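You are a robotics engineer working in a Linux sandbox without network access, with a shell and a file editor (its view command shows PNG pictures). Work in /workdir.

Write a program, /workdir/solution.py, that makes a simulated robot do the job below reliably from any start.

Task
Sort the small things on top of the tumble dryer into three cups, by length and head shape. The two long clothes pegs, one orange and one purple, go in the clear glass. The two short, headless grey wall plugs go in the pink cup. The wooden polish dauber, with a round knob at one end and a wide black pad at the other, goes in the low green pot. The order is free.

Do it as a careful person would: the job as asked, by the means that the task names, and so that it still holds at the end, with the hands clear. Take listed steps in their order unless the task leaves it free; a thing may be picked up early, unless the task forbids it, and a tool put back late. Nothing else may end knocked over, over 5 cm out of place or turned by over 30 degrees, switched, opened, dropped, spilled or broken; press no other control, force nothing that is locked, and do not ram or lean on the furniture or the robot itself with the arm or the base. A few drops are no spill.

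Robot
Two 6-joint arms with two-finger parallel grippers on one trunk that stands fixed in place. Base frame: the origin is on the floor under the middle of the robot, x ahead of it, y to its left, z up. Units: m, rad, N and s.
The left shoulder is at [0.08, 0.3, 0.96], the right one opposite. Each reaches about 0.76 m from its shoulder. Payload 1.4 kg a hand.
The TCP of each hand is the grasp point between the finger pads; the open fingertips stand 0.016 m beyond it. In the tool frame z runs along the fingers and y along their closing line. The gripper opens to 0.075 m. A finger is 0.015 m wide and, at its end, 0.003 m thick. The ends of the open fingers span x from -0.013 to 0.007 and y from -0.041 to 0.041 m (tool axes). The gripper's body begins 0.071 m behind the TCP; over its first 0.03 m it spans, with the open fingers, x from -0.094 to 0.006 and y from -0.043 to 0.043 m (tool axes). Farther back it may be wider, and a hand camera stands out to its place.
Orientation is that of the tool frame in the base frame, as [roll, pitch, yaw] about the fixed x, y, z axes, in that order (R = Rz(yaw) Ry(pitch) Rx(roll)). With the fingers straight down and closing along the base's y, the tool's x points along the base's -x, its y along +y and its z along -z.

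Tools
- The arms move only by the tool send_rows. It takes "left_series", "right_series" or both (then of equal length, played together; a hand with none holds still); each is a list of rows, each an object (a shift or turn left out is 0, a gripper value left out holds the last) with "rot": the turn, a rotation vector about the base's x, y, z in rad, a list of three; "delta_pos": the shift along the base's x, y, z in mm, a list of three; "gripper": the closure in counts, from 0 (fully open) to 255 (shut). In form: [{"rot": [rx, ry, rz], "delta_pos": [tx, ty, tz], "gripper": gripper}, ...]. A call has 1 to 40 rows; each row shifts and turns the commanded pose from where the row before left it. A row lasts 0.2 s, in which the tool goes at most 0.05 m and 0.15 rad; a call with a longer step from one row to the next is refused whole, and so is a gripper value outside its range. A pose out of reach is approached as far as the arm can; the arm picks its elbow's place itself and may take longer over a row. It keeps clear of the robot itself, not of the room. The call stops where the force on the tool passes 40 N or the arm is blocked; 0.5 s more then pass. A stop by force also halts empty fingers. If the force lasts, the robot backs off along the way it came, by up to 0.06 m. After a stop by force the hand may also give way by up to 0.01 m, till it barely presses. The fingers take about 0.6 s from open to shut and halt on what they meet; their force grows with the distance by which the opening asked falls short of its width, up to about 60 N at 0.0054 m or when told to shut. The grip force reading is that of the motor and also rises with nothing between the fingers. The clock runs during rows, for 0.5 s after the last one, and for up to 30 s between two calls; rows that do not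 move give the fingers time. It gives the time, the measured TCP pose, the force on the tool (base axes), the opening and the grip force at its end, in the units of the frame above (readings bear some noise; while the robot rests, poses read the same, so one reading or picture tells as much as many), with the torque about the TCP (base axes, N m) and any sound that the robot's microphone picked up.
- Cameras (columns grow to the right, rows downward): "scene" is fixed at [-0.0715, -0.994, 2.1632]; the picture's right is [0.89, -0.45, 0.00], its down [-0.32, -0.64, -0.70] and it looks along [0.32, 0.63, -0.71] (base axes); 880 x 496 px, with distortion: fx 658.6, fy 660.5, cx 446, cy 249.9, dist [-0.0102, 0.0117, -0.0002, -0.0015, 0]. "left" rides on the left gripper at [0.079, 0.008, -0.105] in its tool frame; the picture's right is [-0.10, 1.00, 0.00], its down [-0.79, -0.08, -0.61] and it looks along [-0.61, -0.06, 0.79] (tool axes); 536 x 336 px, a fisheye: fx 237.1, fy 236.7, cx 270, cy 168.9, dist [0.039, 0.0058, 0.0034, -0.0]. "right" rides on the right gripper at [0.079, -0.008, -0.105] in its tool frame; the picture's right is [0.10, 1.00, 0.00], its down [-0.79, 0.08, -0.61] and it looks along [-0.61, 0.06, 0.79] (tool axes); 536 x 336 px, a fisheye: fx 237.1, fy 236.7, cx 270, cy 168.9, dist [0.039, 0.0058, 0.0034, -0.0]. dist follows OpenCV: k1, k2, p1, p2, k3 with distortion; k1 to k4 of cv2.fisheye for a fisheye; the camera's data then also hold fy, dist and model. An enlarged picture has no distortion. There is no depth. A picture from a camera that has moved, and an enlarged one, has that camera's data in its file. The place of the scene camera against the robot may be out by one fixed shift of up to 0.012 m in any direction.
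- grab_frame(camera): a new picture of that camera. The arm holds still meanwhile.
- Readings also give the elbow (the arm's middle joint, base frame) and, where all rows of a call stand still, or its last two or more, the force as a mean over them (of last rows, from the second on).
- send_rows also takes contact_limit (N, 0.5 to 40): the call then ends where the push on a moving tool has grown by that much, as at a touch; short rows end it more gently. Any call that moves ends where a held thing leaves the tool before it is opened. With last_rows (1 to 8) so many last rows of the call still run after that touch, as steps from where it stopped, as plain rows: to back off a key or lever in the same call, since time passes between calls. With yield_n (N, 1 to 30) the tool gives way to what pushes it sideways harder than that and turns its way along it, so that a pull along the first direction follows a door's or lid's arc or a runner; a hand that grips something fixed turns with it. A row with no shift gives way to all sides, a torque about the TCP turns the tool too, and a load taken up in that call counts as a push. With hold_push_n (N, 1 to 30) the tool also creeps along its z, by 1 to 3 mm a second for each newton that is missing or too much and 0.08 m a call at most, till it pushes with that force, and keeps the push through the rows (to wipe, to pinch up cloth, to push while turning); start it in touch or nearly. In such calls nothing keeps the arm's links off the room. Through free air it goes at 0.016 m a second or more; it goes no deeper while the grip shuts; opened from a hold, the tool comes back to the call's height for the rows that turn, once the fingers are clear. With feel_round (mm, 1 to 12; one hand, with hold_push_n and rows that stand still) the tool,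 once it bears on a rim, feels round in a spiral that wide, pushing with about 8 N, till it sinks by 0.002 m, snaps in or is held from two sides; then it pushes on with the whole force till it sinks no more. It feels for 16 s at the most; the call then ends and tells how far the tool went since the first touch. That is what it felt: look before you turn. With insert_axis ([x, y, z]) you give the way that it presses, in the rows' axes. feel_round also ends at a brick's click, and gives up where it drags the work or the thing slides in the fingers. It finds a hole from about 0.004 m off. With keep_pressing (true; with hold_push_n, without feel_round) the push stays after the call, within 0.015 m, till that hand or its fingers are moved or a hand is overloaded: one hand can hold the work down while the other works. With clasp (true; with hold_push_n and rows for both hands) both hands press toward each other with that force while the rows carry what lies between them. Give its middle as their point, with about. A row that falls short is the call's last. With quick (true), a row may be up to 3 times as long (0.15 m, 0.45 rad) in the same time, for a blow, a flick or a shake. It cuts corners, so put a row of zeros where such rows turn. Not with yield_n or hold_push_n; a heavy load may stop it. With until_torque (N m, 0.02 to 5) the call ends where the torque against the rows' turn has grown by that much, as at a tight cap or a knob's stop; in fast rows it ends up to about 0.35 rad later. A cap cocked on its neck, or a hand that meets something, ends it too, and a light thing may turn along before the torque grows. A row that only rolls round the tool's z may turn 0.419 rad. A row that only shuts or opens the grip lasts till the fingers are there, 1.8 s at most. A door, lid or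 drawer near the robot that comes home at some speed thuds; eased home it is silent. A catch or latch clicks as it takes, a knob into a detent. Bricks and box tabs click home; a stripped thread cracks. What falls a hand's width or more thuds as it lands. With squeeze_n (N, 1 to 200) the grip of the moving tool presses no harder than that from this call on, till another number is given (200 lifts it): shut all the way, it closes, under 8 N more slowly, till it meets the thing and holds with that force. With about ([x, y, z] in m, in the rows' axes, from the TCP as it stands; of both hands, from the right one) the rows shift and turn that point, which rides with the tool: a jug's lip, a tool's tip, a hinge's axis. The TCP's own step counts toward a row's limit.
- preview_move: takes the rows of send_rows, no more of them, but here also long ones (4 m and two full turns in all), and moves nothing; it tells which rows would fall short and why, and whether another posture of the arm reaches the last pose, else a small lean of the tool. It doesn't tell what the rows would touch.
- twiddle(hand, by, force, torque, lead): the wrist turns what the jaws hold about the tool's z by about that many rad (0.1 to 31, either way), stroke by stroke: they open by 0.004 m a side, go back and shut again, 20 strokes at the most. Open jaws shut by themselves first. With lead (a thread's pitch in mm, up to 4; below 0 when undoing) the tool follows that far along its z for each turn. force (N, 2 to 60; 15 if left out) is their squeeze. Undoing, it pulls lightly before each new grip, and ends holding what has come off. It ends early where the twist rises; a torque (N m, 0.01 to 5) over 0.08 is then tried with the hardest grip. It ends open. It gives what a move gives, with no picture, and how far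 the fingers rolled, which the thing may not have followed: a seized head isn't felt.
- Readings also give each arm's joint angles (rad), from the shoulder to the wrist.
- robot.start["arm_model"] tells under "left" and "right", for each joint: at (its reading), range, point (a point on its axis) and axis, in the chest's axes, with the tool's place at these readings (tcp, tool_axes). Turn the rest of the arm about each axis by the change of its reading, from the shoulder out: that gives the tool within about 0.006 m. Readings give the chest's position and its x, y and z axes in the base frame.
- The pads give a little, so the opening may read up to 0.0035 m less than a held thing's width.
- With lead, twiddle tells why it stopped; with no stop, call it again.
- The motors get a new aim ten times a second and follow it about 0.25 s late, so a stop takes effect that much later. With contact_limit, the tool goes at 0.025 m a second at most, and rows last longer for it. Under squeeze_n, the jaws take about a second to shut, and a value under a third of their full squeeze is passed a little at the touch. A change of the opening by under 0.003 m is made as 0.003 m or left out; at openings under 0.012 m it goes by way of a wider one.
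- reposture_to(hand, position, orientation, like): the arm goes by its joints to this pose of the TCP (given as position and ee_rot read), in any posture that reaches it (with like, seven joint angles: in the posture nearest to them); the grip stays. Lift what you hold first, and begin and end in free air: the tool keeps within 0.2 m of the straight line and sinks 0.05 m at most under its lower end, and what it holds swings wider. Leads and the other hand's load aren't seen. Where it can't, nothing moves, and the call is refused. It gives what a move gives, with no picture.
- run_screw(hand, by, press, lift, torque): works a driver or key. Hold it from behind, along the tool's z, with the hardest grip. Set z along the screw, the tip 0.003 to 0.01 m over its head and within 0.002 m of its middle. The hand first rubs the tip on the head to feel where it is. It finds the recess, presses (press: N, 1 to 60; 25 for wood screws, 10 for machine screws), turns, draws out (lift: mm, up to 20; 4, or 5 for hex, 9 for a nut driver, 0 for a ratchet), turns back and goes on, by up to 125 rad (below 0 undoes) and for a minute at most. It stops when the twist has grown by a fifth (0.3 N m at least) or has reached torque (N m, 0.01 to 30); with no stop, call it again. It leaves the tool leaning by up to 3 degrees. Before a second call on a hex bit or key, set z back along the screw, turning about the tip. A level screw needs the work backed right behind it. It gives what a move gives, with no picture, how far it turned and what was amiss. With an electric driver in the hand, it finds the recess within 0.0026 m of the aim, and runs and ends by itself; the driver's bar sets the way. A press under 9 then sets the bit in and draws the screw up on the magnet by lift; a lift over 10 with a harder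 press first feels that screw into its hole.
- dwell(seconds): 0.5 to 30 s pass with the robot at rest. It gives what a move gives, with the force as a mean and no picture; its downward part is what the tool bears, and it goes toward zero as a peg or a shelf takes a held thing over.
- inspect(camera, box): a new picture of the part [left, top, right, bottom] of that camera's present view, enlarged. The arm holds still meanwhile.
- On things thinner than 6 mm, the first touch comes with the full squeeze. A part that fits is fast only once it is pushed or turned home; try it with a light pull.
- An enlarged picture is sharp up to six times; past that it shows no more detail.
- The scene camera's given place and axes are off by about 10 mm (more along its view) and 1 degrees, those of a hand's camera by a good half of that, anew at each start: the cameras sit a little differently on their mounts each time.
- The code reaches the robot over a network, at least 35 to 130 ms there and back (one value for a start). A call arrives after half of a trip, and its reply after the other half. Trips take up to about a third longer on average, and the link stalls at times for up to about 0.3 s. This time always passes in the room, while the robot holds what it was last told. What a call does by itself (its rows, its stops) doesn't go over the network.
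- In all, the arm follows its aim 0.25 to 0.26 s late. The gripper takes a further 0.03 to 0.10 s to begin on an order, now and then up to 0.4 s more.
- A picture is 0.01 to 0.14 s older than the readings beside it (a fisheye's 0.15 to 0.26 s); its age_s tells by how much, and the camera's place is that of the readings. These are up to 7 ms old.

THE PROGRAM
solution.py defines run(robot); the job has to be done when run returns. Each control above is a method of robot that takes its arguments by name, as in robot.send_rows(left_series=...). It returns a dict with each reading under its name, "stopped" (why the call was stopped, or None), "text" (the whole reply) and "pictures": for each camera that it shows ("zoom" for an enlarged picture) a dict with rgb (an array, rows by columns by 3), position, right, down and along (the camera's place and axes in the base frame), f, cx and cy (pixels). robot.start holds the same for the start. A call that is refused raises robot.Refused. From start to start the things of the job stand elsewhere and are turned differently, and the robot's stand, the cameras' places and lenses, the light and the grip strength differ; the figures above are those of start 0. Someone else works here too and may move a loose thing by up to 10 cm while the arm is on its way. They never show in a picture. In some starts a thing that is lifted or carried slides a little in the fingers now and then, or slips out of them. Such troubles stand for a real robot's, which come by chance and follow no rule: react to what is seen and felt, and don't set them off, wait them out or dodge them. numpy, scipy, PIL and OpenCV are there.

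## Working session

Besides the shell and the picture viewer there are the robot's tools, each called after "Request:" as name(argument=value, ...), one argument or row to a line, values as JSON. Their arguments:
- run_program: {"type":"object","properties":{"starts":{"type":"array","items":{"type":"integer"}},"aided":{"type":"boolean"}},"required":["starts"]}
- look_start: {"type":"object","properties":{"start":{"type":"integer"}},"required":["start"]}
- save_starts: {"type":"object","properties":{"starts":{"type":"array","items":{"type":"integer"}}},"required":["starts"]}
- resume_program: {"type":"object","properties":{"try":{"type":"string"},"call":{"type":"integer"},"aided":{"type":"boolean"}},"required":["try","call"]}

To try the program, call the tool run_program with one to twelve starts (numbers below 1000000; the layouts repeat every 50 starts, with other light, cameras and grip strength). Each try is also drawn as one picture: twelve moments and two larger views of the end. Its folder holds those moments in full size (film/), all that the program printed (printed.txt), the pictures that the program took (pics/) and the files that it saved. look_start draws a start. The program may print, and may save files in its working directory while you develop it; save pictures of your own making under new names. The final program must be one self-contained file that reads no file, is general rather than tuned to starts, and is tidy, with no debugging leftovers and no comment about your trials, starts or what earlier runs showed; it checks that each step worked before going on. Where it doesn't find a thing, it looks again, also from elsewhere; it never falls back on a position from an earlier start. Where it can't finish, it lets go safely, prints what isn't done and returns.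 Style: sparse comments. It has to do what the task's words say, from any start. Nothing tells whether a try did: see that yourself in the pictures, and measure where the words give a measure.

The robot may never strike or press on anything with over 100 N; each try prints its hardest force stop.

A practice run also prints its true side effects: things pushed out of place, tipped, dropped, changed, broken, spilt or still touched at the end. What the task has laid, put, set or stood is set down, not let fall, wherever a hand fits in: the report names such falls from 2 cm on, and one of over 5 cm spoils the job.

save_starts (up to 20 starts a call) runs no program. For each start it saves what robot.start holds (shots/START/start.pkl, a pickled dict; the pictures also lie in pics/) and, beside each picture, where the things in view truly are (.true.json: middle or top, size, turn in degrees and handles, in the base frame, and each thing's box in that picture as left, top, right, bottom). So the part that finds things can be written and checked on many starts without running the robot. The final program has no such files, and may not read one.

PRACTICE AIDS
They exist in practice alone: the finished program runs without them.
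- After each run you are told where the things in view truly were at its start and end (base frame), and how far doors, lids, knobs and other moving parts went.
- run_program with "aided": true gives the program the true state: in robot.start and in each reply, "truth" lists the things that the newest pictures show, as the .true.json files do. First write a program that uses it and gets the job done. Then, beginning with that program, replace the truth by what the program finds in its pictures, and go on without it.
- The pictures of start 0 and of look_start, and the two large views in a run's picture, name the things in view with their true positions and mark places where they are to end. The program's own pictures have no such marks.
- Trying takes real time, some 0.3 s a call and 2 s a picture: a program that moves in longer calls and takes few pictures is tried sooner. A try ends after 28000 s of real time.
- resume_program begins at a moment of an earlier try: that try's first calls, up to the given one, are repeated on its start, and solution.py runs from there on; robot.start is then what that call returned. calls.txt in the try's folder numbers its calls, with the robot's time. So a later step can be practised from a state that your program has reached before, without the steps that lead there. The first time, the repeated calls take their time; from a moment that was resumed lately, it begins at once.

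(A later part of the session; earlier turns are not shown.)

```bash
cd /workdir; ls; ls src dev runs; wc -l src/*; cat src/build.sh; cat src/a_base.py src/b_cal.py
```

```text
dev
pics
runs
shots
solution.py
src
start0
dev:
__pycache__
base.py
cache.py
cal.py
cam.py
chk.py
chk2.py
col.py
collect.py
devsol.py
final.py
fit.py
kin.py
lay.py
load.py
m.png
m1.png
mont.py
see.py
see_old.py
sfm.py
shape.py
survey_o.py
survey_t.py
t1.py
t2.py
t3.py
t4.py
t5.py
t6.py
t_plan.py
t_plug.py
t_see.py
tip.py
vis.py
vis_old.py

runs:
003_start4
004_start1
004_start8
005_start4
006_start0
006_start10
006_start12
006_start14
006_start15
006_start17
006_start2
006_start3
006_start30
006_start4
006_start5
006_start7

src:
a_base.py
b_cal.py
build.sh
c_things.py
d_arm.py
e_job.py
z_dev.py
  110 src/a_base.py
  190 src/b_cal.py
    4 src/build.sh
  170 src/c_things.py
  224 src/d_arm.py
  261 src/e_job.py
   44 src/z_dev.py
 1003 total
#!/bin/bash
cd /workdir/src; cat a_base.py b_cal.py c_things.py d_arm.py e_job.py > /workdir/dev/final.py
cat /workdir/dev/final.py z_dev.py > /workdir/dev/devsol.py
if [ "$1" = final ]; then cp /workdir/dev/final.py /workdir/solution.py; else cp /workdir/dev/devsol.py /workdir/solution.py; fi
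"""Sort the pegs, the wall plugs and the dauber on the dryer into their cups.

The hand cameras calibrate the arms and find each thing by its outline. Every grasp is planned
together with its release, and both are checked in a fresh picture just before they are made.
"""
import itertools
from dataclasses import dataclass

import cv2
import numpy as np
from scipy import sparse
from scipy.spatial.transform import Rotation

SIGN = {"left": 1, "right": -1}
UP = np.array([0.0, 0.0, 1.0])
TABLE = 0.85
SAFE = TABLE + 0.118
OPENING = 0.075


# ---------------------------------------------------------------- arm and hand

# Joints: yaw, shoulder, elbow, wrist pitch, wrist yaw, roll.
BASE, SHOULDER, UPPER, FORE, LINK, KINK = np.array([0.06, 0.3, 0.96]), 0.02, 0.264, 0.2523, 0.074, 0.24
WRIST = np.array([-0.0436, 0.0, -0.1665])
DOWN = np.diag([-1.0, 1.0, -1.0])
LOW = np.array([-1.6, -1.45, 0.46, -1.49, -1.4, -2.01])
HIGH = np.array([1.6, 1.9, 2.95, 1.49, 1.4, 2.01])
FRICTION = np.radians([0.05, 0.55, 0.45, 0.4, 0.2, 0.25])
HOME = np.array([0.0, 0.465, 1.627, 1.047, 0.0, 0.0])
PARK = np.array([0.75, -0.05, 1.6, 1.2, 0.0, 0.0])
SURVEY = np.array([[-0.25, 0.19, 1.41, 1.35, -0.35, -0.1], [-0.09, 0.53, 1.21, 0.78, -0.43, -0.62],
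                   [0.11, 0.38, 1.48, 0.97, -0.58, -1.68], [-0.51, 0.6, 1.11, 1.21, 0.55, 1.87],
                   [-0.74, 0.43, 1.32, 0.86, -0.23, 1.83]])
# Finger sections along the tool's z: z, x of the back edge, thickness.
FINGER = np.array([[16, -7, 2.5], [4, -15, 4.5], [-10, -27, 7.5], [-19, -35, 10.5],
                   [-40, -55, 18.5], [-49, -70, 22], [-55, -93, 25], [-70, -93, 26]]) / 1000
FRONT = 0.0065
TIP = np.array([FRONT, 0.0, 0.015])


def turn(axis, angle):
    angle = np.asarray(angle, float)
    i, j = (axis + 1) % 3, (axis + 2) % 3
    R = np.zeros(angle.shape + (3, 3))
    R[..., axis, axis] = 1
    R[..., i, i] = R[..., j, j] = np.cos(angle)
    R[..., j, i] = np.sin(angle)
    R[..., i, j] = -np.sin(angle)
    return R


def spin(v):
    return Rotation.from_rotvec(v).as_matrix()


def unit(v):
    return v / (np.linalg.norm(v, axis=-1, keepdims=True) + 1e-12)


def grid(*axes):
    return np.stack(np.meshgrid(*axes, indexing="ij"), -1).reshape(-1, len(axes))


def placed(points, p, R):
    return points @ np.swapaxes(R, -1, -2) + p[..., None, :]


def aim(yaw, tilt, side=0.0, roll=0.0):
    return turn(2, yaw) @ turn(1, -np.asarray(tilt)) @ turn(0, side) @ DOWN @ turn(2, roll)


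def forward(side, q):
    yaw, a, b, c, s, roll = np.moveaxis(q, -1, 0)
    tilt = np.pi - a - b - c
    r = SHOULDER + UPPER * np.sin(a) + FORE * np.sin(a + b - KINK) + LINK * np.sin(tilt)
    z = UPPER * np.cos(a) + FORE * np.cos(a + b - KINK) - LINK * np.cos(tilt)
    R = aim(yaw, tilt, s, roll)
    return BASE * [1, SIGN[side], 1] + np.stack([r * np.cos(yaw), r * np.sin(yaw), z], -1) - R @ WRIST, R


def inverse(side, p, R):
    w = p + R @ WRIST - BASE * [1, SIGN[side], 1]
    yaw = np.arctan2(w[..., 1], w[..., 0])
    A = turn(2, -yaw) @ R
    s = np.arcsin(np.clip(A[..., 1, 2], -1, 1))
    tilt = np.arctan2(A[..., 0, 2], -A[..., 2, 2])
    roll = np.arctan2(A[..., 1, 0], A[..., 1, 1])
    r = np.hypot(w[..., 0], w[..., 1]) - SHOULDER - LINK * np.sin(tilt)
    z = w[..., 2] + LINK * np.cos(tilt)
    bend = np.arccos(np.clip((r * r + z * z - UPPER ** 2 - FORE ** 2) / (2 * UPPER * FORE), -1, 1))
    a = np.arctan2(r, z) - np.arctan2(FORE * np.sin(bend), UPPER + FORE * np.cos(bend))
    return np.stack([yaw, a, bend + KINK, np.pi - a - bend - KINK - tilt, s, roll], -1)


def pose_of(reply, side):
    return np.array(reply[side + "_position"]), Rotation.from_euler("xyz", reply[side + "_ee_rot"]).as_matrix()


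def hand_pieces(width):
    """Convex pieces of the fingers and the gripper's body, as points on their edges."""
    pieces = [np.vstack([grid([back, FRONT], sign * (width / 2 + np.array([0, thick])), [z]) for z, back, thick in np.linspace(a, b, 3)])
              for sign in (1, -1) for a, b in zip(FINGER, FINGER[1:])]
    return pieces + [grid(np.linspace(-0.094, FRONT, 4), np.linspace(-0.044, 0.044, 5), [-0.063, -0.09]),
                     grid([-0.07, -0.014], [-0.03, 0, 0.03], [-0.12, -0.15])]


def hand_points(width):
    camera = grid([0.074, 0.1], [-0.012, 0.012], [-0.128, -0.102]), grid([0.02, 0.04, 0.06], [-0.008, 0.008], [-0.13, -0.114])
    return np.unique(np.vstack([*hand_pieces(width), *camera]), axis=0)


# ---------------------------------------------------------------- pictures and calibration

# Per arm: six joint offsets, six sags, the camera's shift and turn on its mount, the shift of the whole arm.
ARM_SPREAD = np.r_[np.radians([0.6, 0.5, 0.6, 2.5, 2.5, 2.0, 0.01, 0.5, 0.5, 1.5, 1.5, 0.01]),
                   [0.005] * 3, np.radians([0.4] * 3), 0.003, 0.003, 0.006]
VIEW_SPREAD = np.r_[[0.0005] * 3, np.radians([0.1] * 3)]
# Middle hue and least saturation.
HUES = {"purple": (268, 0.28), "pink": (335, 0.16), "warm": (28, 0.28), "green": (118, 0.26), "teal": (176, 0.35)}


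def joint_error(q, params):
    """True joint angles less the read ones."""
    yaw, a, b, c, s, roll = np.moveaxis(q, -1, 0)
    tilt = np.pi - a - b - c
    hand = 0.2 * np.sin(tilt)
    fore = hand + FORE * np.sin(a + b - KINK)
    across = 0.05 * np.tanh(8 * s * np.cos(tilt)) + 0.1 * s * np.cos(tilt)
    load = np.stack([0 * yaw, fore + UPPER * np.sin(a), fore, hand, across, 0 * yaw], -1)
    return params[..., :6] + params[..., 6:12] * load


def arm_shift(side, params):
    """Joint errors turn the hand, but in the middle of the work space they hardly shift it."""
    return params[..., 18:] + forward(side, HOME)[0] - forward(side, HOME + joint_error(HOME, params))[0]


def true_pose(side, q, params):
    p, R = forward(side, q + joint_error(q, params))
    return p + arm_shift(side, params), R


class View:
    """A hand camera's picture, with the place of the camera as calibrated."""

    def __init__(self, picture, side, reply, params, load=None):
        self.side, self.rgb, self.lens = side, np.ascontiguousarray(picture["rgb"]), picture["dist"]
        self.focal, self.middle = np.array([picture["f"], picture["fy"]]), np.array([picture["cx"], picture["cy"]])
        p, R = pose_of(reply, side)
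        self.q, self.width, self.load = inverse(side, p, R), reply[side + "_width"], load
        u, _, v = np.linalg.svd(np.array([picture["right"], picture["down"], picture["along"]]).T)
        self.mount = R.T @ (picture["position"] - p), R.T @ u @ v
        self.own = np.zeros(6)
        self.place(params)
        self.develop(params)

    def in_tool(self, params):
        return self.mount[0] + params[..., 12:15], spin(params[..., 15:18]) @ self.mount[1]

    def camera(self, params):
        (p, R), (at, axes) = true_pose(self.side, self.q, params), self.in_tool(params)
        return p + np.einsum("...ij,...j->...i", R, at) + self.own[:3], spin(self.own[3:]) @ R @ axes

    def place(self, params):
        self.at, self.axes = self.camera(params)

    def bend(self, t):
        return 1 + t * t * np.polyval(self.lens[::-1], t * t)

    def pixels(self, d):
        r = np.hypot(d[..., :1], d[..., 1:2]) + 1e-12
        t = np.minimum(np.arctan2(r, d[..., 2:]), 1.5)
        return d[..., :2] / r * t * self.bend(t) * self.focal + self.middle

    def project(self, points):
        return self.pixels((points - self.at) @ self.axes)

    def project_tool(self, points, params):
        at, axes = self.in_tool(params)
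        return self.pixels(np.einsum("...i,...ij->...j", points - at, axes))

    def rays(self, uv):
        xy = (uv - self.middle) / self.focal
        t = r = np.hypot(xy[:, :1], xy[:, 1:]) + 1e-12
        for _ in range(10):
            t = r / self.bend(t)
        return np.c_[xy / r * np.sin(t), np.cos(t)]

    def hull(self, uv):
        return cv2.fillConvexPoly(np.zeros(self.rgb.shape[:2], np.uint8), cv2.convexHull(uv.round().astype(np.int32)), 1)

    def develop(self, params):
        """Mask the hand and the lens's dark corners; make masks of hue, against the top's grey, and log brightness."""
        v, u = np.indices(self.rgb.shape[:2])
        free = (np.hypot(u - self.middle[0], v - self.middle[1]) < 0.49 * u.shape[1]).astype(np.uint8)
        for piece in hand_pieces(self.width) + ([] if self.load is None else [self.load]):
            free &= 1 - self.hull(self.project_tool(piece, params))
        self.free = cv2.erode(free, cv2.getStructuringElement(cv2.MORPH_ELLIPSE, (9, 9)))
        uv = self.project(grid(np.arange(0.42, 0.8, 0.01), np.arange(-0.24, 0.25, 0.01), [TABLE]))
        u, v = uv[((uv >= 0) & (uv < free.shape[::-1])).all(1)].astype(int).T
        grey = self.rgb[v, u][self.free[v, u] > 0] + 1.0
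        grey = grey[grey.min(1) > 0.6 * grey.max(1)]
        cast = np.median(grey / grey.mean(1, keepdims=True), 0) if len(grey) > 20 else np.array([1.06, 1.01, 0.93])
        hue, saturation, value = cv2.split(cv2.cvtColor((self.rgb / cast).astype(np.float32), cv2.COLOR_RGB2HSV))
        saturation *= value / (value + 12)
        self.cues = {name: np.clip((28 - np.abs((hue - middle + 180) % 360 - 180)) / 8, 0, 1)
                     * np.clip((saturation - least) / 0.16 + 0.5, 0, 1) for name, (middle, least) in HUES.items()}
        self.coloured = cv2.dilate((sum(self.cues.values()) > 0.5).astype(np.uint8), np.ones((5, 5)))
        self.cues["label"] = self.cues["teal"] + self.cues["warm"]
        self.cues["grey"] = self.cues["plain"] = np.log(self.rgb.mean(2, dtype=np.float32) + 10)


def miss_of(at_a, a, at_b, b, kind, level):
    """The angle by which two lines of sight miss each other: anywhere (kind 0), or along x or y (1, 2) at a level."""
    na, nb = np.cross(at_b - at_a, a), np.cross(at_b - at_a, b)
    skew = np.sum(na * b, 1) / np.sqrt(np.sum(na * na + nb * nb, 1) + 1e-12)
    fa, fb = (np.minimum(d[:, 2:], -0.05) for d in (a, b))
    ra, rb = (level - at_a[:, 2:]) / fa, (level - at_b[:, 2:]) / fb
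    gap = (at_a + ra * a - at_b - rb * b) / np.hypot(ra / fa, rb / fb)
    return np.choose(kind, [skew, gap[:, 0], gap[:, 1]])


class Calibration:
    """Finds the arms' joint errors and camera mounts from what their pictures have in common."""

    def __init__(self):
        self.params = {side: np.zeros(len(ARM_SPREAD)) for side in SIGN}
        self.views, self.pairs, self.tips = [], [], {}
        self.sift = cv2.SIFT_create(contrastThreshold=0.012, enable_precise_upscale=True)

    def add(self, view):
        mask = cv2.erode(view.free, np.ones((13, 13)))
        keys, marks = self.sift.detectAndCompute(cv2.cvtColor(view.rgb, cv2.COLOR_RGB2GRAY), mask)
        view.keys = view.rays(np.array([k.pt for k in keys]).reshape(-1, 2))
        view.marks = np.sqrt(marks / marks.sum(1, keepdims=True)) if len(keys) > 20 else None
        for k, other in enumerate(self.views):
            if view.marks is not None and other.marks is not None and np.linalg.norm(view.at - other.at) > 0.02:
                like = view.marks @ other.marks.T
                best, top = like.argmax(1), np.partition(like, -2, axis=1)[:, -2:]
                good = np.nonzero((1 - top[:, 1] < 0.6 * (1 - top[:, 0])) & (like.argmax(0)[best] == np.arange(len(best))))[0]
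                good = good[::len(good) // 60 + 1]
                self.link(len(self.views), k, 0, 0, view.keys[good], other.keys[best[good]])
        self.views.append(view)

    def link(self, i, j, kind, level, a, b):
        self.pairs.append(np.c_[np.tile([i, j, kind, level], (len(a), 1)), a, b])

    def add_sightings(self, seen):
        """One point of known height, as each of several views places it."""
        rays = [(self.views.index(v), unit((p - v.at) @ v.axes)[None], p[2]) for v, p in seen]
        for (i, a, level), (j, b, _) in itertools.combinations(rays, 2):
            for kind in (1, 2):
                self.link(i, j, kind, level, a, b)

    def add_tip(self, views):
        """The shut fingers are what stays dark in all pictures of one hand."""
        grey = np.sort([v.rgb.mean(2) for v in views], 0)[-2]
        left, top = views[0].project_tool(TIP, self.params[views[0].side]).astype(int) - 30
        patch = grey[top:top + 60, left:left + 60]
        parts = cv2.connectedComponents((patch < (np.median(patch[:10]) + patch[-1].min()) / 2).astype(np.uint8))[1]
        v, u = np.nonzero(parts == parts[-1, patch[-1].argmin()])
        if 0 < v.min() < 50:
            self.tips[views[0].side] = views[0], np.array([left + u[v < v.min() + 4].mean(), top + v.min()])

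    def solve(self, gates):
        pairs, n, m = np.vstack(self.pairs), len(self.views), len(ARM_SPREAD)
        (i, j, kind), level = pairs[:, :3].astype(int).T, pairs[:, 3:4]
        own = {side: slice(m * k, m * k + m) for k, side in enumerate(SIGN)}
        spread = np.r_[ARM_SPREAD, ARM_SPREAD, np.tile(VIEW_SPREAD, n)]
        x = np.concatenate([self.params[side] for side in SIGN] + [v.own for v in self.views])
        for gate in gates:
            chain = np.zeros((n, 6, len(x)))
            for k, v in enumerate(self.views):
                at, axes = v.camera(self.params[v.side] + 1e-5 * np.eye(m))
                w = axes @ v.axes.T
                chain[k, :, own[v.side]] = np.c_[at - v.at, w[:, 2, 1], w[:, 0, 2], w[:, 1, 0]].T * 1e5
                chain[k, :, 2 * m + 6 * k:2 * m + 6 * k + 6] = np.eye(6)
            chain = chain.reshape(6 * n, -1)
            at, axes = np.array([v.at for v in self.views]), np.array([v.axes for v in self.views])
            sight = [at[i], np.einsum("nij,nj->ni", axes[i], pairs[:, 4:7]), at[j], np.einsum("nij,nj->ni", axes[j], pairs[:, 7:])]
            miss = miss_of(*sight, kind, level)
            slope = [miss_of(*sight[:k], s + (np.cross(e, s) if k % 2 else e), *sight[k + 1:], kind, level) - miss
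                     for k, s in enumerate(sight) for e in 1e-6 * np.eye(3)]
            scale = np.where(kind, max(gate, 0.006), gate)
            weight = 1 / (1 + (miss / scale) ** 2) / (1.5 * scale)
            columns = np.c_[6 * i[:, None] + np.arange(6), 6 * j[:, None] + np.arange(6)]
            J = sparse.csr_matrix(((1e6 * weight * slope).T.ravel(), columns.ravel(), 12 * np.arange(len(miss) + 1)), (len(miss), 6 * n))
            normal = chain.T @ (J.T @ J) @ chain + np.diag(spread ** -2.0)
            pull = chain.T @ (J.T @ (miss * weight)) + x / spread ** 2
            for side, (v, uv) in self.tips.items():
                here = v.project_tool(TIP, self.params[side])
                J = (v.project_tool(TIP, self.params[side] + 1e-5 * np.eye(m)) - here) * 1e5
                normal[own[side], own[side]] += J @ J.T
                pull[own[side]] += J @ (here - uv)
            x = x - np.linalg.solve(normal, pull)
            self.params = dict(zip(SIGN, x[:2 * m].reshape(2, m)))
            for v, slack in zip(self.views, x[2 * m:].reshape(n, 6)):
                v.own = slack
                v.place(self.params[v.side])
```

```bash
cd /workdir; cat src/c_things.py src/d_arm.py
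```

```text
# ---------------------------------------------------------------- the things and how they are found

# Cues whose edges count either way round, with the slope at which an edge begins to count.
GREYS = {"grey": 0.04, "plain": 0.02}
HALF_TOP = 0.299


def ring(z, radius, count=36):
    normals = np.exp(2j * np.pi * np.arange(count) / count)
    return z / 1000, radius * normals, normals, np.ones(count)


def lines(z, *parts):
    """Straight edges (from, to, weight) in mm, with what they bound on their left; a weight below 0 asks for no edge."""
    points, normals, weights = [], [], []
    for a, b, weight in parts:
        count = int(np.clip(abs(b - a) / 4, 2, 10))
        points += list(a + (b - a) * (np.arange(count) + 0.5) / count)
        normals += [-1j * (b - a) / abs(b - a)] * count
        weights += [weight] * count
    return z / 1000, np.array(points), np.array(normals), np.array(weights)


def outline(z, profile, closed=True):
    """The outline of a shape given by its half widths along its length."""
    corners = [complex(u, w) for u, w in profile[::-1]] + [complex(u, -w) for u, w in profile]
    return lines(z, *[(corners[k - 1], corners[k], 1) for k in range(0 if closed else 1, len(corners))])


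def rod(profile, height):
    """Points on a round thing that lies along x."""
    angles = np.arange(8) * np.pi / 4
    return np.array([(u, r * np.cos(a), height + r * np.sin(a)) for u, r in profile for a in angles]) / 1000


@dataclass(eq=False)
class Kind:
    cue: str
    layers: list            # outlines at one or more heights
    yaws: tuple             # range of turns to search
    solid: tuple            # half length, half width, radius round them, height
    least: float = 0.25     # score of a true match
    hollow: tuple = None    # of a cup: inner radius below and above, height of the floor
    body: np.ndarray = None
    grips: tuple = ()       # place along the thing, direction of its long part, opening to let go, cost
    widths: tuple = None    # opening to take it, least and most while held
    hang: tuple = None      # best tilt from grasp to release, and its tolerance


ROUND, ANY, FACING = (0, 0.1), (0, 2 * np.pi), (-0.34, 0.35)
PEG_SHAPE, PLUG_SHAPE = [(-36, 11), (36, 5.5)], [(u, 4) for u in (-18, -6, 6, 18)]
DAUBER_SHAPE = [(-42, 17), (-26, 18), (-18, 18), (-8, 8), (18, 8), (24, 11), (32, 13), (39, 11), (43, 6)]
PEG = dict(layers=[outline(z, PEG_SHAPE) for z in (1, 11)], yaws=ANY, solid=(0.036, 0.01, 0, 0.011), least=0.3,
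           body=np.vstack([grid([u], [-w, w], [0, 11]) for u, w in np.linspace(*PEG_SHAPE, 8)]) / 1000,
           grips=((0.022, np.pi, 0.026, 0), (-0.014, 0, 0.03, 1.0)), widths=(0.044, 0.006, 0.026), hang=(1.0, 0.5))
KINDS = {
    "glass": Kind("grey", [ring(92, 36.5), ring(92, 39)], ROUND, (0, 0, 0.04, 0.092), 0.28, (0.032, 0.036, 0.012)),
    "pink cup": Kind("pink", [ring(0, 28), ring(60, 33)], ROUND, (0, 0, 0.034, 0.06), 0.22, (0.027, 0.0315, 0.004)),
    "green pot": Kind("green", [ring(0, 28), ring(35, 29.5)], ROUND, (0, 0, 0.03, 0.035), 0.22, (0.0265, 0.0275, 0.004)),
    "powder box": Kind("label", [outline(1, [(-40, 86), (0, 86)], False)], FACING, (0.04, 0.088, 0, 0.23), 0.15),
    "jug": Kind("green", [outline(8, [(-45, 70), (0, 70)], False)], FACING, (0.03, 0.06, 0.018, 0.27), 0.15),
    "salt": Kind("grey", [outline(60, [(-48, 28), (48, 28)]), outline(1, [(-48, 29), (-8, 29)], False)], FACING,
                 (0.05, 0.03, 0, 0.06), 0.18),
    "dauber": Kind("warm", [ring(17, 18), ring(79, 12)], ROUND, (0, 0, 0.018, 0.085), 0.28,
                   body=rod(DAUBER_SHAPE, 0)[:, ::-1] + 0.042 * UP,
                   grips=((0, 0, 0.05, 0),), widths=(0.058, 0.018, 0.031), hang=(0, 0.42)),
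    "fallen dauber": Kind("warm", [outline(16, DAUBER_SHAPE[1:])], ANY, (0.042, 0.017, 0, 0.036), 0.35,
                          body=rod(DAUBER_SHAPE, 17), grips=((0.031, np.pi, 0.046, 0),),
                          widths=(0.056, 0.013, 0.031), hang=(1.57, 0.55)),
    "orange peg": Kind("warm", **PEG),
    "purple peg": Kind("purple", **PEG),
    "plug": Kind("plain", [lines(4, *[(-16 + w, 16 + w, 1) for w in (-3.5j, 0, 3.5j)], *[(u - 4j, u + 4j, 3) for u in (-18, 18)],
                                 *[(u + w, u + 10 + w, -1.5) for u in (-33, 23) for w in (-3.5j, 0, 3.5j)],
                                 *[(-12 + w, 12 + w, -1) for w in (-14j, 14j)])],
                 (0, np.pi), (0.018, 0.004, 0, 0.008), 0.2, body=rod(PLUG_SHAPE, 4),
                 grips=((0.006, np.pi, 0.018, 0), (-0.006, 0, 0.018, 0)), widths=(0.034, 0.003, 0.012), hang=(0.7, 1.2)),
}
GOALS = {"dauber": "green pot", "orange peg": "glass", "purple peg": "glass", "plug": "pink cup"}


@dataclass(eq=False)
class Thing:
    name: str
    kind: Kind
    pose: np.ndarray = None     # x, y and turn; None while its place is unknown
    done: bool = False
    failures: int = 0

    def frame(self):
        return np.r_[self.pose[:2], TABLE], turn(2, self.pose[2])


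@dataclass
class Match:
    pose: np.ndarray
    score: float
    share: float    # how much of the outline is in view


def edge_field(views, cue, z, corner, size):
    """Direction of the edges that the views agree on at a level, in millimetre cells, and how well each cell is seen."""
    cells = np.asarray(size) // 8
    nodes = grid(*[corner[k] + (8 * np.arange(-1, cells[k] + 1) + 3.5) / 1000 for k in (0, 1)], [z]).reshape(*cells + 2, 3)

    def fine(a):
        return cv2.resize(a.astype(np.float32), None, fx=8, fy=8)[8:-8, 8:-8]

    total, seen = np.zeros(8 * cells, np.complex64), np.zeros(8 * cells, np.float32)
    for v in views:
        uv, reach = fine(v.project(nodes)), np.linalg.norm(nodes - v.at, axis=-1)
        sharpness = np.clip(v.focal[0] ** 2 * (v.at[2] - z - 0.01) / reach ** 3 / 1e6, 0, 1)
        weight = fine(sharpness) * cv2.erode(cv2.remap(v.free, uv, None, cv2.INTER_NEAREST), np.ones((5, 5)))
        image = cv2.GaussianBlur(cv2.remap(v.cues[cue], uv, None, cv2.INTER_LINEAR), None, 0.8 if cue in GREYS else 1.2)
        if cue == "plain":
            image -= cv2.GaussianBlur(image, None, 4)
        slope = (cv2.Sobel(image, -1, 0, 1) + 1j * cv2.Sobel(image, -1, 1, 0)) / 8
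        slope /= np.sqrt(slope.real ** 2 + slope.imag ** 2 + GREYS.get(cue, 0.1) ** 2)
        if cue == "plain":
            slope *= cv2.erode(1 - cv2.remap(v.coloured, uv, None, cv2.INTER_NEAREST), np.ones((3, 3)))
        total += weight * (slope * slope if cue in GREYS else -slope)
        seen += weight
    total /= seen + 0.05
    return cv2.GaussianBlur(total.real, None, 1) + 1j * cv2.GaussianBlur(total.imag, None, 1), seen / (seen + 0.05)


def scores(kind, views, middle, span, yaws, step, lift):
    """Score of an outline for each turn and each place within span of middle; also the places and the share in view."""
    order, count = 2 if kind.cue in GREYS else 1, np.full(2, 2 * int(span * 1000 / step) + 1)
    margin = int(max(np.abs(layer[1]).max() for layer in kind.layers)) + 4
    first = middle[:2] - (count - 1) / 2000 * step
    score, share = np.zeros((len(yaws), *count), np.float32), np.zeros(count, np.float32)
    for z, points, normals, weights in kind.layers:
        field, seen = edge_field(views, kind.cue, TABLE + z + lift, first - margin / 1000, count * step + 2 * margin + 8)
        weights = (weights / weights[weights > 0].sum() / len(kind.layers)).astype(np.float32)
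        for k, yaw in enumerate(yaws):
            for p, n, w in zip(points * np.exp(1j * yaw), normals * np.exp(1j * yaw), weights):
                i, j = margin + round(p.real), margin + round(p.imag)
                cut = np.s_[i:i + count[0] * step:step, j:j + count[1] * step:step]
                score[k] += w * ((field[cut] * np.complex64(n.conjugate() ** order)).real if w > 0 else np.abs(field[cut]))
                share += seen[cut] * (max(w, 0) / len(yaws))
    return score, first + np.moveaxis(np.indices(count), 0, -1) * step / 1000, share


def refine(kind, views, pose, span, lift=0.0):
    yaws = pose[2] + (np.zeros(1) if kind.yaws == ROUND else np.linspace(-0.2, 0.2, 11))
    score, places, share = scores(kind, views, pose, span, yaws, 1, lift)
    k, i, j = np.unravel_index(score.argmax(), score.shape)
    return Match(np.r_[places[i, j], yaws[k]], score[k, i, j], share[i, j])


def search(kind, views, middle, span, count=3):
    """The best matches within span of middle, the best first."""
    yaws = np.arange(*kind.yaws, 0.17)
    score, places, _ = scores(kind, views, middle, span, yaws, 3, 0.0)
    found = []
    for _ in range(count):
        k, i, j = np.unravel_index(score.argmax(), score.shape)
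        found.append(refine(kind, views, np.r_[places[i, j], yaws[k]], 0.005))
        score[:, np.linalg.norm(places - places[i, j], axis=-1) < 0.02] = -1
    return sorted(found, key=lambda m: -m.score)


def find_top(views):
    """The middle of the dryer's top, from its front and side edges."""
    field, width = edge_field(views, "grey", TABLE, (0.2, -0.48), (560, 960))[0].real, round(2000 * HALF_TOP)
    front = field[:260, 280:680].mean(1).argmax()
    across = -field[front + 20:].mean(0)
    return np.array([0.2 + front / 1000, -0.48 + (across[:-width] + across[width:]).argmax() / 1000]) + HALF_TOP


# ---------------------------------------------------------------- moving

class Trouble(Exception):
    """A step did not work out; the job looks round and goes on."""


def clearance(points, things):
    """The least distance of each set of points from these things; small flat ones count as a little farther."""
    least = np.full(points.shape[:-2], np.inf)
    flat, height = (points[..., 0] + 1j * points[..., 1]).astype(np.complex64), (points[..., 2] - TABLE).astype(np.float32)
    for thing in things:
        a, b, radius, top = thing.kind.solid
        d = (flat - np.complex64(complex(*thing.pose[:2]))) * np.complex64(np.exp(-1j * thing.pose[2]))
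        beside = np.hypot(np.maximum(np.abs(d.real) - a, 0), np.maximum(np.abs(d.imag) - b, 0)) - radius
        gap = np.hypot(np.maximum(beside, 0), np.maximum(height - top, 0))
        least = np.minimum(least, gap.min(-1) + (0.006 if top < 0.02 else 0))
    return least


def crowding(gap, wanted=0.022):
    return np.where(gap < 0.0065, 1000, 6 * np.maximum(1 - gap / wanted, 0) ** 2)


class Arm:
    def __init__(self, job, side):
        self.job, self.side = job, side
        self.sent, self.slip = self.q, np.zeros(6)
        self.load = None

    @property
    def q(self):
        return inverse(self.side, *pose_of(self.job.reply, self.side))

    @property
    def width(self):
        return self.job.reply[self.side + "_width"]

    @property
    def params(self):
        return self.job.calibration.params[self.side]

    def mirrored(self, q):
        return q * [SIGN[self.side], 1, 1, 1, SIGN[self.side], SIGN[self.side]]

    def pose(self, q=None):
        return true_pose(self.side, self.q if q is None else q, self.params)

    def joints(self, p, R):
        """The readings at which the hand truly has this pose, and by how much they pass the joints' limits."""
        true = inverse(self.side, p - arm_shift(self.side, self.params), R)
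        q = true - joint_error(true - joint_error(true, self.params), self.params)
        return q, np.maximum(np.maximum(LOW - np.minimum(q, true), np.maximum(q, true) - HIGH), 0).sum(-1)

    def points(self):
        return np.vstack([hand_points(self.width)] + ([] if self.load is None else [self.load]))

    def send(self, rows, **options):
        for k in range(0, len(rows), 40):
            self.job.reply = self.job.robot.send_rows(**{self.side + "_series": rows[k:k + 40]}, **options)
            if self.job.reply["stopped"]:
                self.sent, self.slip = self.q, np.zeros(6)
                raise Trouble(self.job.reply["stopped"])

    def grip(self, width):
        if abs(width - self.width) > 0.002:
            self.send([{"gripper": int(np.clip(round(255 * (1 - width / OPENING)), 0, 255))}], squeeze_n=SQUEEZE)

    def follow(self, path, step=0.035):
        """Move along a path of joint readings. The order leads each joint by its friction and keeps its present lag."""
        path = np.vstack([self.q, path])
        path = np.vstack([np.linspace(a, b, 4, endpoint=False) for a, b in zip(path, path[1:])] + [path[-1]])
        slips = np.array(list(itertools.accumulate(np.diff(path, axis=0), lambda s, dq: np.clip(s + dq / 0.003, -1, 1), initial=self.slip)))
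        orders = self.sent + path - path[0] + FRICTION * (slips - self.slip)

        def steps(q):
            p, R = forward(self.side, q)
            return np.diff(p, axis=0), Rotation.from_matrix(R[1:] @ R[:-1].transpose(0, 2, 1)).as_rotvec()

        shift, spun = (np.linalg.norm(s, axis=1) for s in steps(orders))
        time = np.r_[0, np.cumsum(np.maximum(shift / step, spun / (3.8 * step)) + 1e-9)]
        marks = np.linspace(0, time[-1], int(time[-1]) + 2)
        rows = [{"delta_pos": (1000 * a).tolist(), "rot": b.tolist()}
                for a, b in zip(*steps(np.column_stack([np.interp(marks, time, joint) for joint in orders.T])))]
        self.sent, self.slip = orders[-1], slips[-1]
        self.send(rows + [{}])

    def line(self, p, R, step=0.012, tries=1):
        """Go straight to a pose, and with more tries make up for what is left."""
        for k in range(tries):
            here, axes = self.pose()
            if k and np.linalg.norm(p - here) < 0.0015:
                break
            t = np.linspace(0, 1, int(np.linalg.norm(p - here) / 0.01) + 2)[1:, None]
            q = self.joints(here + t * (p - here), spin(t * Rotation.from_matrix(R @ axes.T).as_rotvec()) @ axes)[0]
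            self.follow(np.clip(q, LOW - 0.02, HIGH + 0.02), step)

    def upward(self, p, R):
        """The path straight up from a pose till all is above the cups; the hand tilts outward where the arm needs it."""
        points, path, extra = self.points(), [], 0.0
        across = turn(2, inverse(self.side, p, R)[0])[:, 1]
        for height in np.arange(0, 0.25, 0.008):
            extras = extra + np.arange(0, 0.3, 0.01)
            axes = spin(-extras[:, None] * across) @ R
            q, excess = self.joints(p + height * UP, axes)
            k = excess.argmin()
            extra = extras[k]
            path.append(np.clip(q[k], LOW, HIGH))
            if placed(points, *self.pose(path[-1]))[:, 2].min() > SAFE:
                break

    def travel(self, goal):
        """Rise, then go to these joint readings on a bow that keeps off things and keeps a load over the top."""
        rise = self.upward(*self.pose())
        t = np.linspace(0, 1, 25)[:, None]
        bows = grid([0, -0.2, 0.2], [0, -0.08, -0.16, -0.3, -0.5, 0.2], [0, 0.25, 0.5, 0.8, -0.25], [0, -0.25], [0], [0])
        points, best = self.points()[::3], (np.inf, None)
        for bow in sorted(bows, key=np.linalg.norm):
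            if np.linalg.norm(bow) > best[0]:
                break
            path = np.clip(rise[-1] + t * (goal - rise[-1]) + np.sin(np.pi * t) * bow, LOW, HIGH)
            p, R = self.pose(path)
            cloud = placed(points, p, R)
            low = cloud[..., 2].min(-1)
            cost = np.linalg.norm(bow) + 100 * max(min(SAFE - 0.004, low[0], low[-1]) - 0.002 - low.min(), 0)
            cost += np.mean(crowding(clearance(cloud, self.job.obstacles()), 0.03))
            if self.load is not None:
                cost += self.job.exposure(placed(self.load, p, R).mean(1)) + 5 * np.mean(np.maximum(low - SAFE, 0))
            if cost < best[0]:
                best = cost, path
        if len(rise) > 2:
            self.follow(rise[1:], 0.02)
        if np.abs(goal - self.q).max() > 0.03:
            self.follow(best[1][1:], 0.038 if self.load is None else 0.028)


# ---------------------------------------------------------------- planning

SQUEEZE = 20
HOVER = 0.03
KNOB = 0.074


@dataclass
class Step:
    """A pose of the hand against a thing, to be reached straight down from rise above it."""
    cost: float
    p: np.ndarray = None
    R: np.ndarray = None
    rise: float = HOVER

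    def at(self, thing):
        origin, axes = thing.frame()
        return origin + axes @ self.p, axes @ self.R


@dataclass
class Plan:
    arm: Arm
    grasp: Step
    load: np.ndarray    # the thing's points in the tool frame
    tilt: float
    grip: tuple
    release: Step = None


def cheapest(arm, thing, steps, points, obstacles, limit=100):
    """Of these steps (costs, places, axes, rises), the cheapest that the arm reaches with the hand clear."""
    cost, p, R, rise = steps
    origin, axes = thing.frame()
    at, turned = origin + p @ axes.T, axes @ R
    q, excess = arm.joints(at, turned)
    excess += arm.joints(at + rise[:, None] * UP, turned)[1]
    cost = np.where(excess > 0, np.inf, cost + 0.4 * q[:, 4] ** 2 + 0.08 * q[:, 5] ** 2 + 3 * np.maximum(0.7 - q[:, 2], 0))
    best = Step(limit)
    for k in np.argsort(cost)[:60]:
        if cost[k] >= best.cost:
            break
        cloud = placed(points, at[k] + np.linspace(0, 0.09, 4)[:, None] * UP, turned[k])
        body = cloud[0, points[:, 2] < -0.06, 2].min() - TABLE
        total = cost[k] + crowding(min(clearance(cloud, obstacles).min(), body))
        if total < best.cost:
            best = Step(total, p[k], R[k], rise[k])
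    return best


def grasp_steps(kind, grip, tilt):
    """Poses that take a thing at this grip and tilt; the first lies square to it."""
    place, way, _, cost = grip
    if kind.yaws == ROUND:
        R = aim(np.arange(0, 2 * np.pi, 0.1), tilt)
        p, cost = KNOB * UP - R @ [-0.003, 0, 0.005], np.full(len(R), 0.5 * tilt ** 2)
    else:
        skew, side = grid([0, 0.15, -0.15, 0.3, -0.3, 0.45, -0.45, 0.6, -0.6], [0, 0.08, -0.08, 0.16, -0.16]).T
        R = aim(way + np.pi + skew, tilt, side)
        p = [place, 0, 0] - R @ [0, 0, 0.012]
        p[:, 2] = -(R[:, 2] @ grid([FINGER[0, 1], FRONT], [-kind.widths[0] / 2, kind.widths[0] / 2], [FINGER[0, 0]]).T).min(1)
        cost = cost + 8 * skew ** 2 + 60 * side ** 2 + 1.5 * tilt ** 2
    return cost, p, R, np.full(len(R), HOVER)


def release_steps(kind, plan, cup, filled):
    """Poses that hold the load as deep in a cup as the hand can go, for each tilt and from each side."""
    (below, above, floor), (_, _, outside, top), margin = cup.kind.hollow, cup.kind.solid, 0.005
    floor += filled
    tilts = np.arange(-0.3, 1.4, 0.06)
    tilts = tilts[np.abs(tilts - plan.tilt - kind.hang[0]) <= kind.hang[1]]
    cloud = placed(np.vstack([plan.load, hand_points(plan.grip[2])]), np.zeros(3), aim(0, tilts))
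    load = cloud[:, :len(plan.load)]
    shifts = np.linspace(-0.022, 0.022, 23) - load[..., 0].mean(1, keepdims=True)
    radius = np.hypot(cloud[:, None, :, 0] + shifts[..., None], cloud[:, None, :, 1])
    ground = np.interp(radius, [below - margin, above - margin, above - margin + 1e-4, outside + margin, outside + margin + 1e-4],
                       [floor, top, top + margin, top + margin, margin])
    height = (ground - cloud[:, None, :, 2]).max(-1)
    foot = height + load[..., 2].min(1, keepdims=True)
    widest = np.where(cloud[:, None, :, 2] + height[..., None] < top, radius, 0).max(-1)
    cost = 70 * (foot - floor) + 40 * widest + np.where(foot > top - 0.012, np.inf, 0)
    best = np.arange(len(tilts)), cost.argmin(1)
    cost = cost[best] + 1.5 * ((tilts - plan.tilt - kind.hang[0]) / kind.hang[1]) ** 2 + 2 * np.maximum(tilts - 0.9, 0)
    yaws = np.arange(-1.6, 1.6, 0.08)[:, None]
    p = np.stack([shifts[best] * np.cos(yaws), shifts[best] * np.sin(yaws), height[best] + 0 * yaws], -1)
    return (cost + 0 * yaws).ravel(), p.reshape(-1, 3), aim(yaws, tilts).reshape(-1, 3, 3), (top + 0.014 - foot[best] + 0 * yaws).ravel()
```

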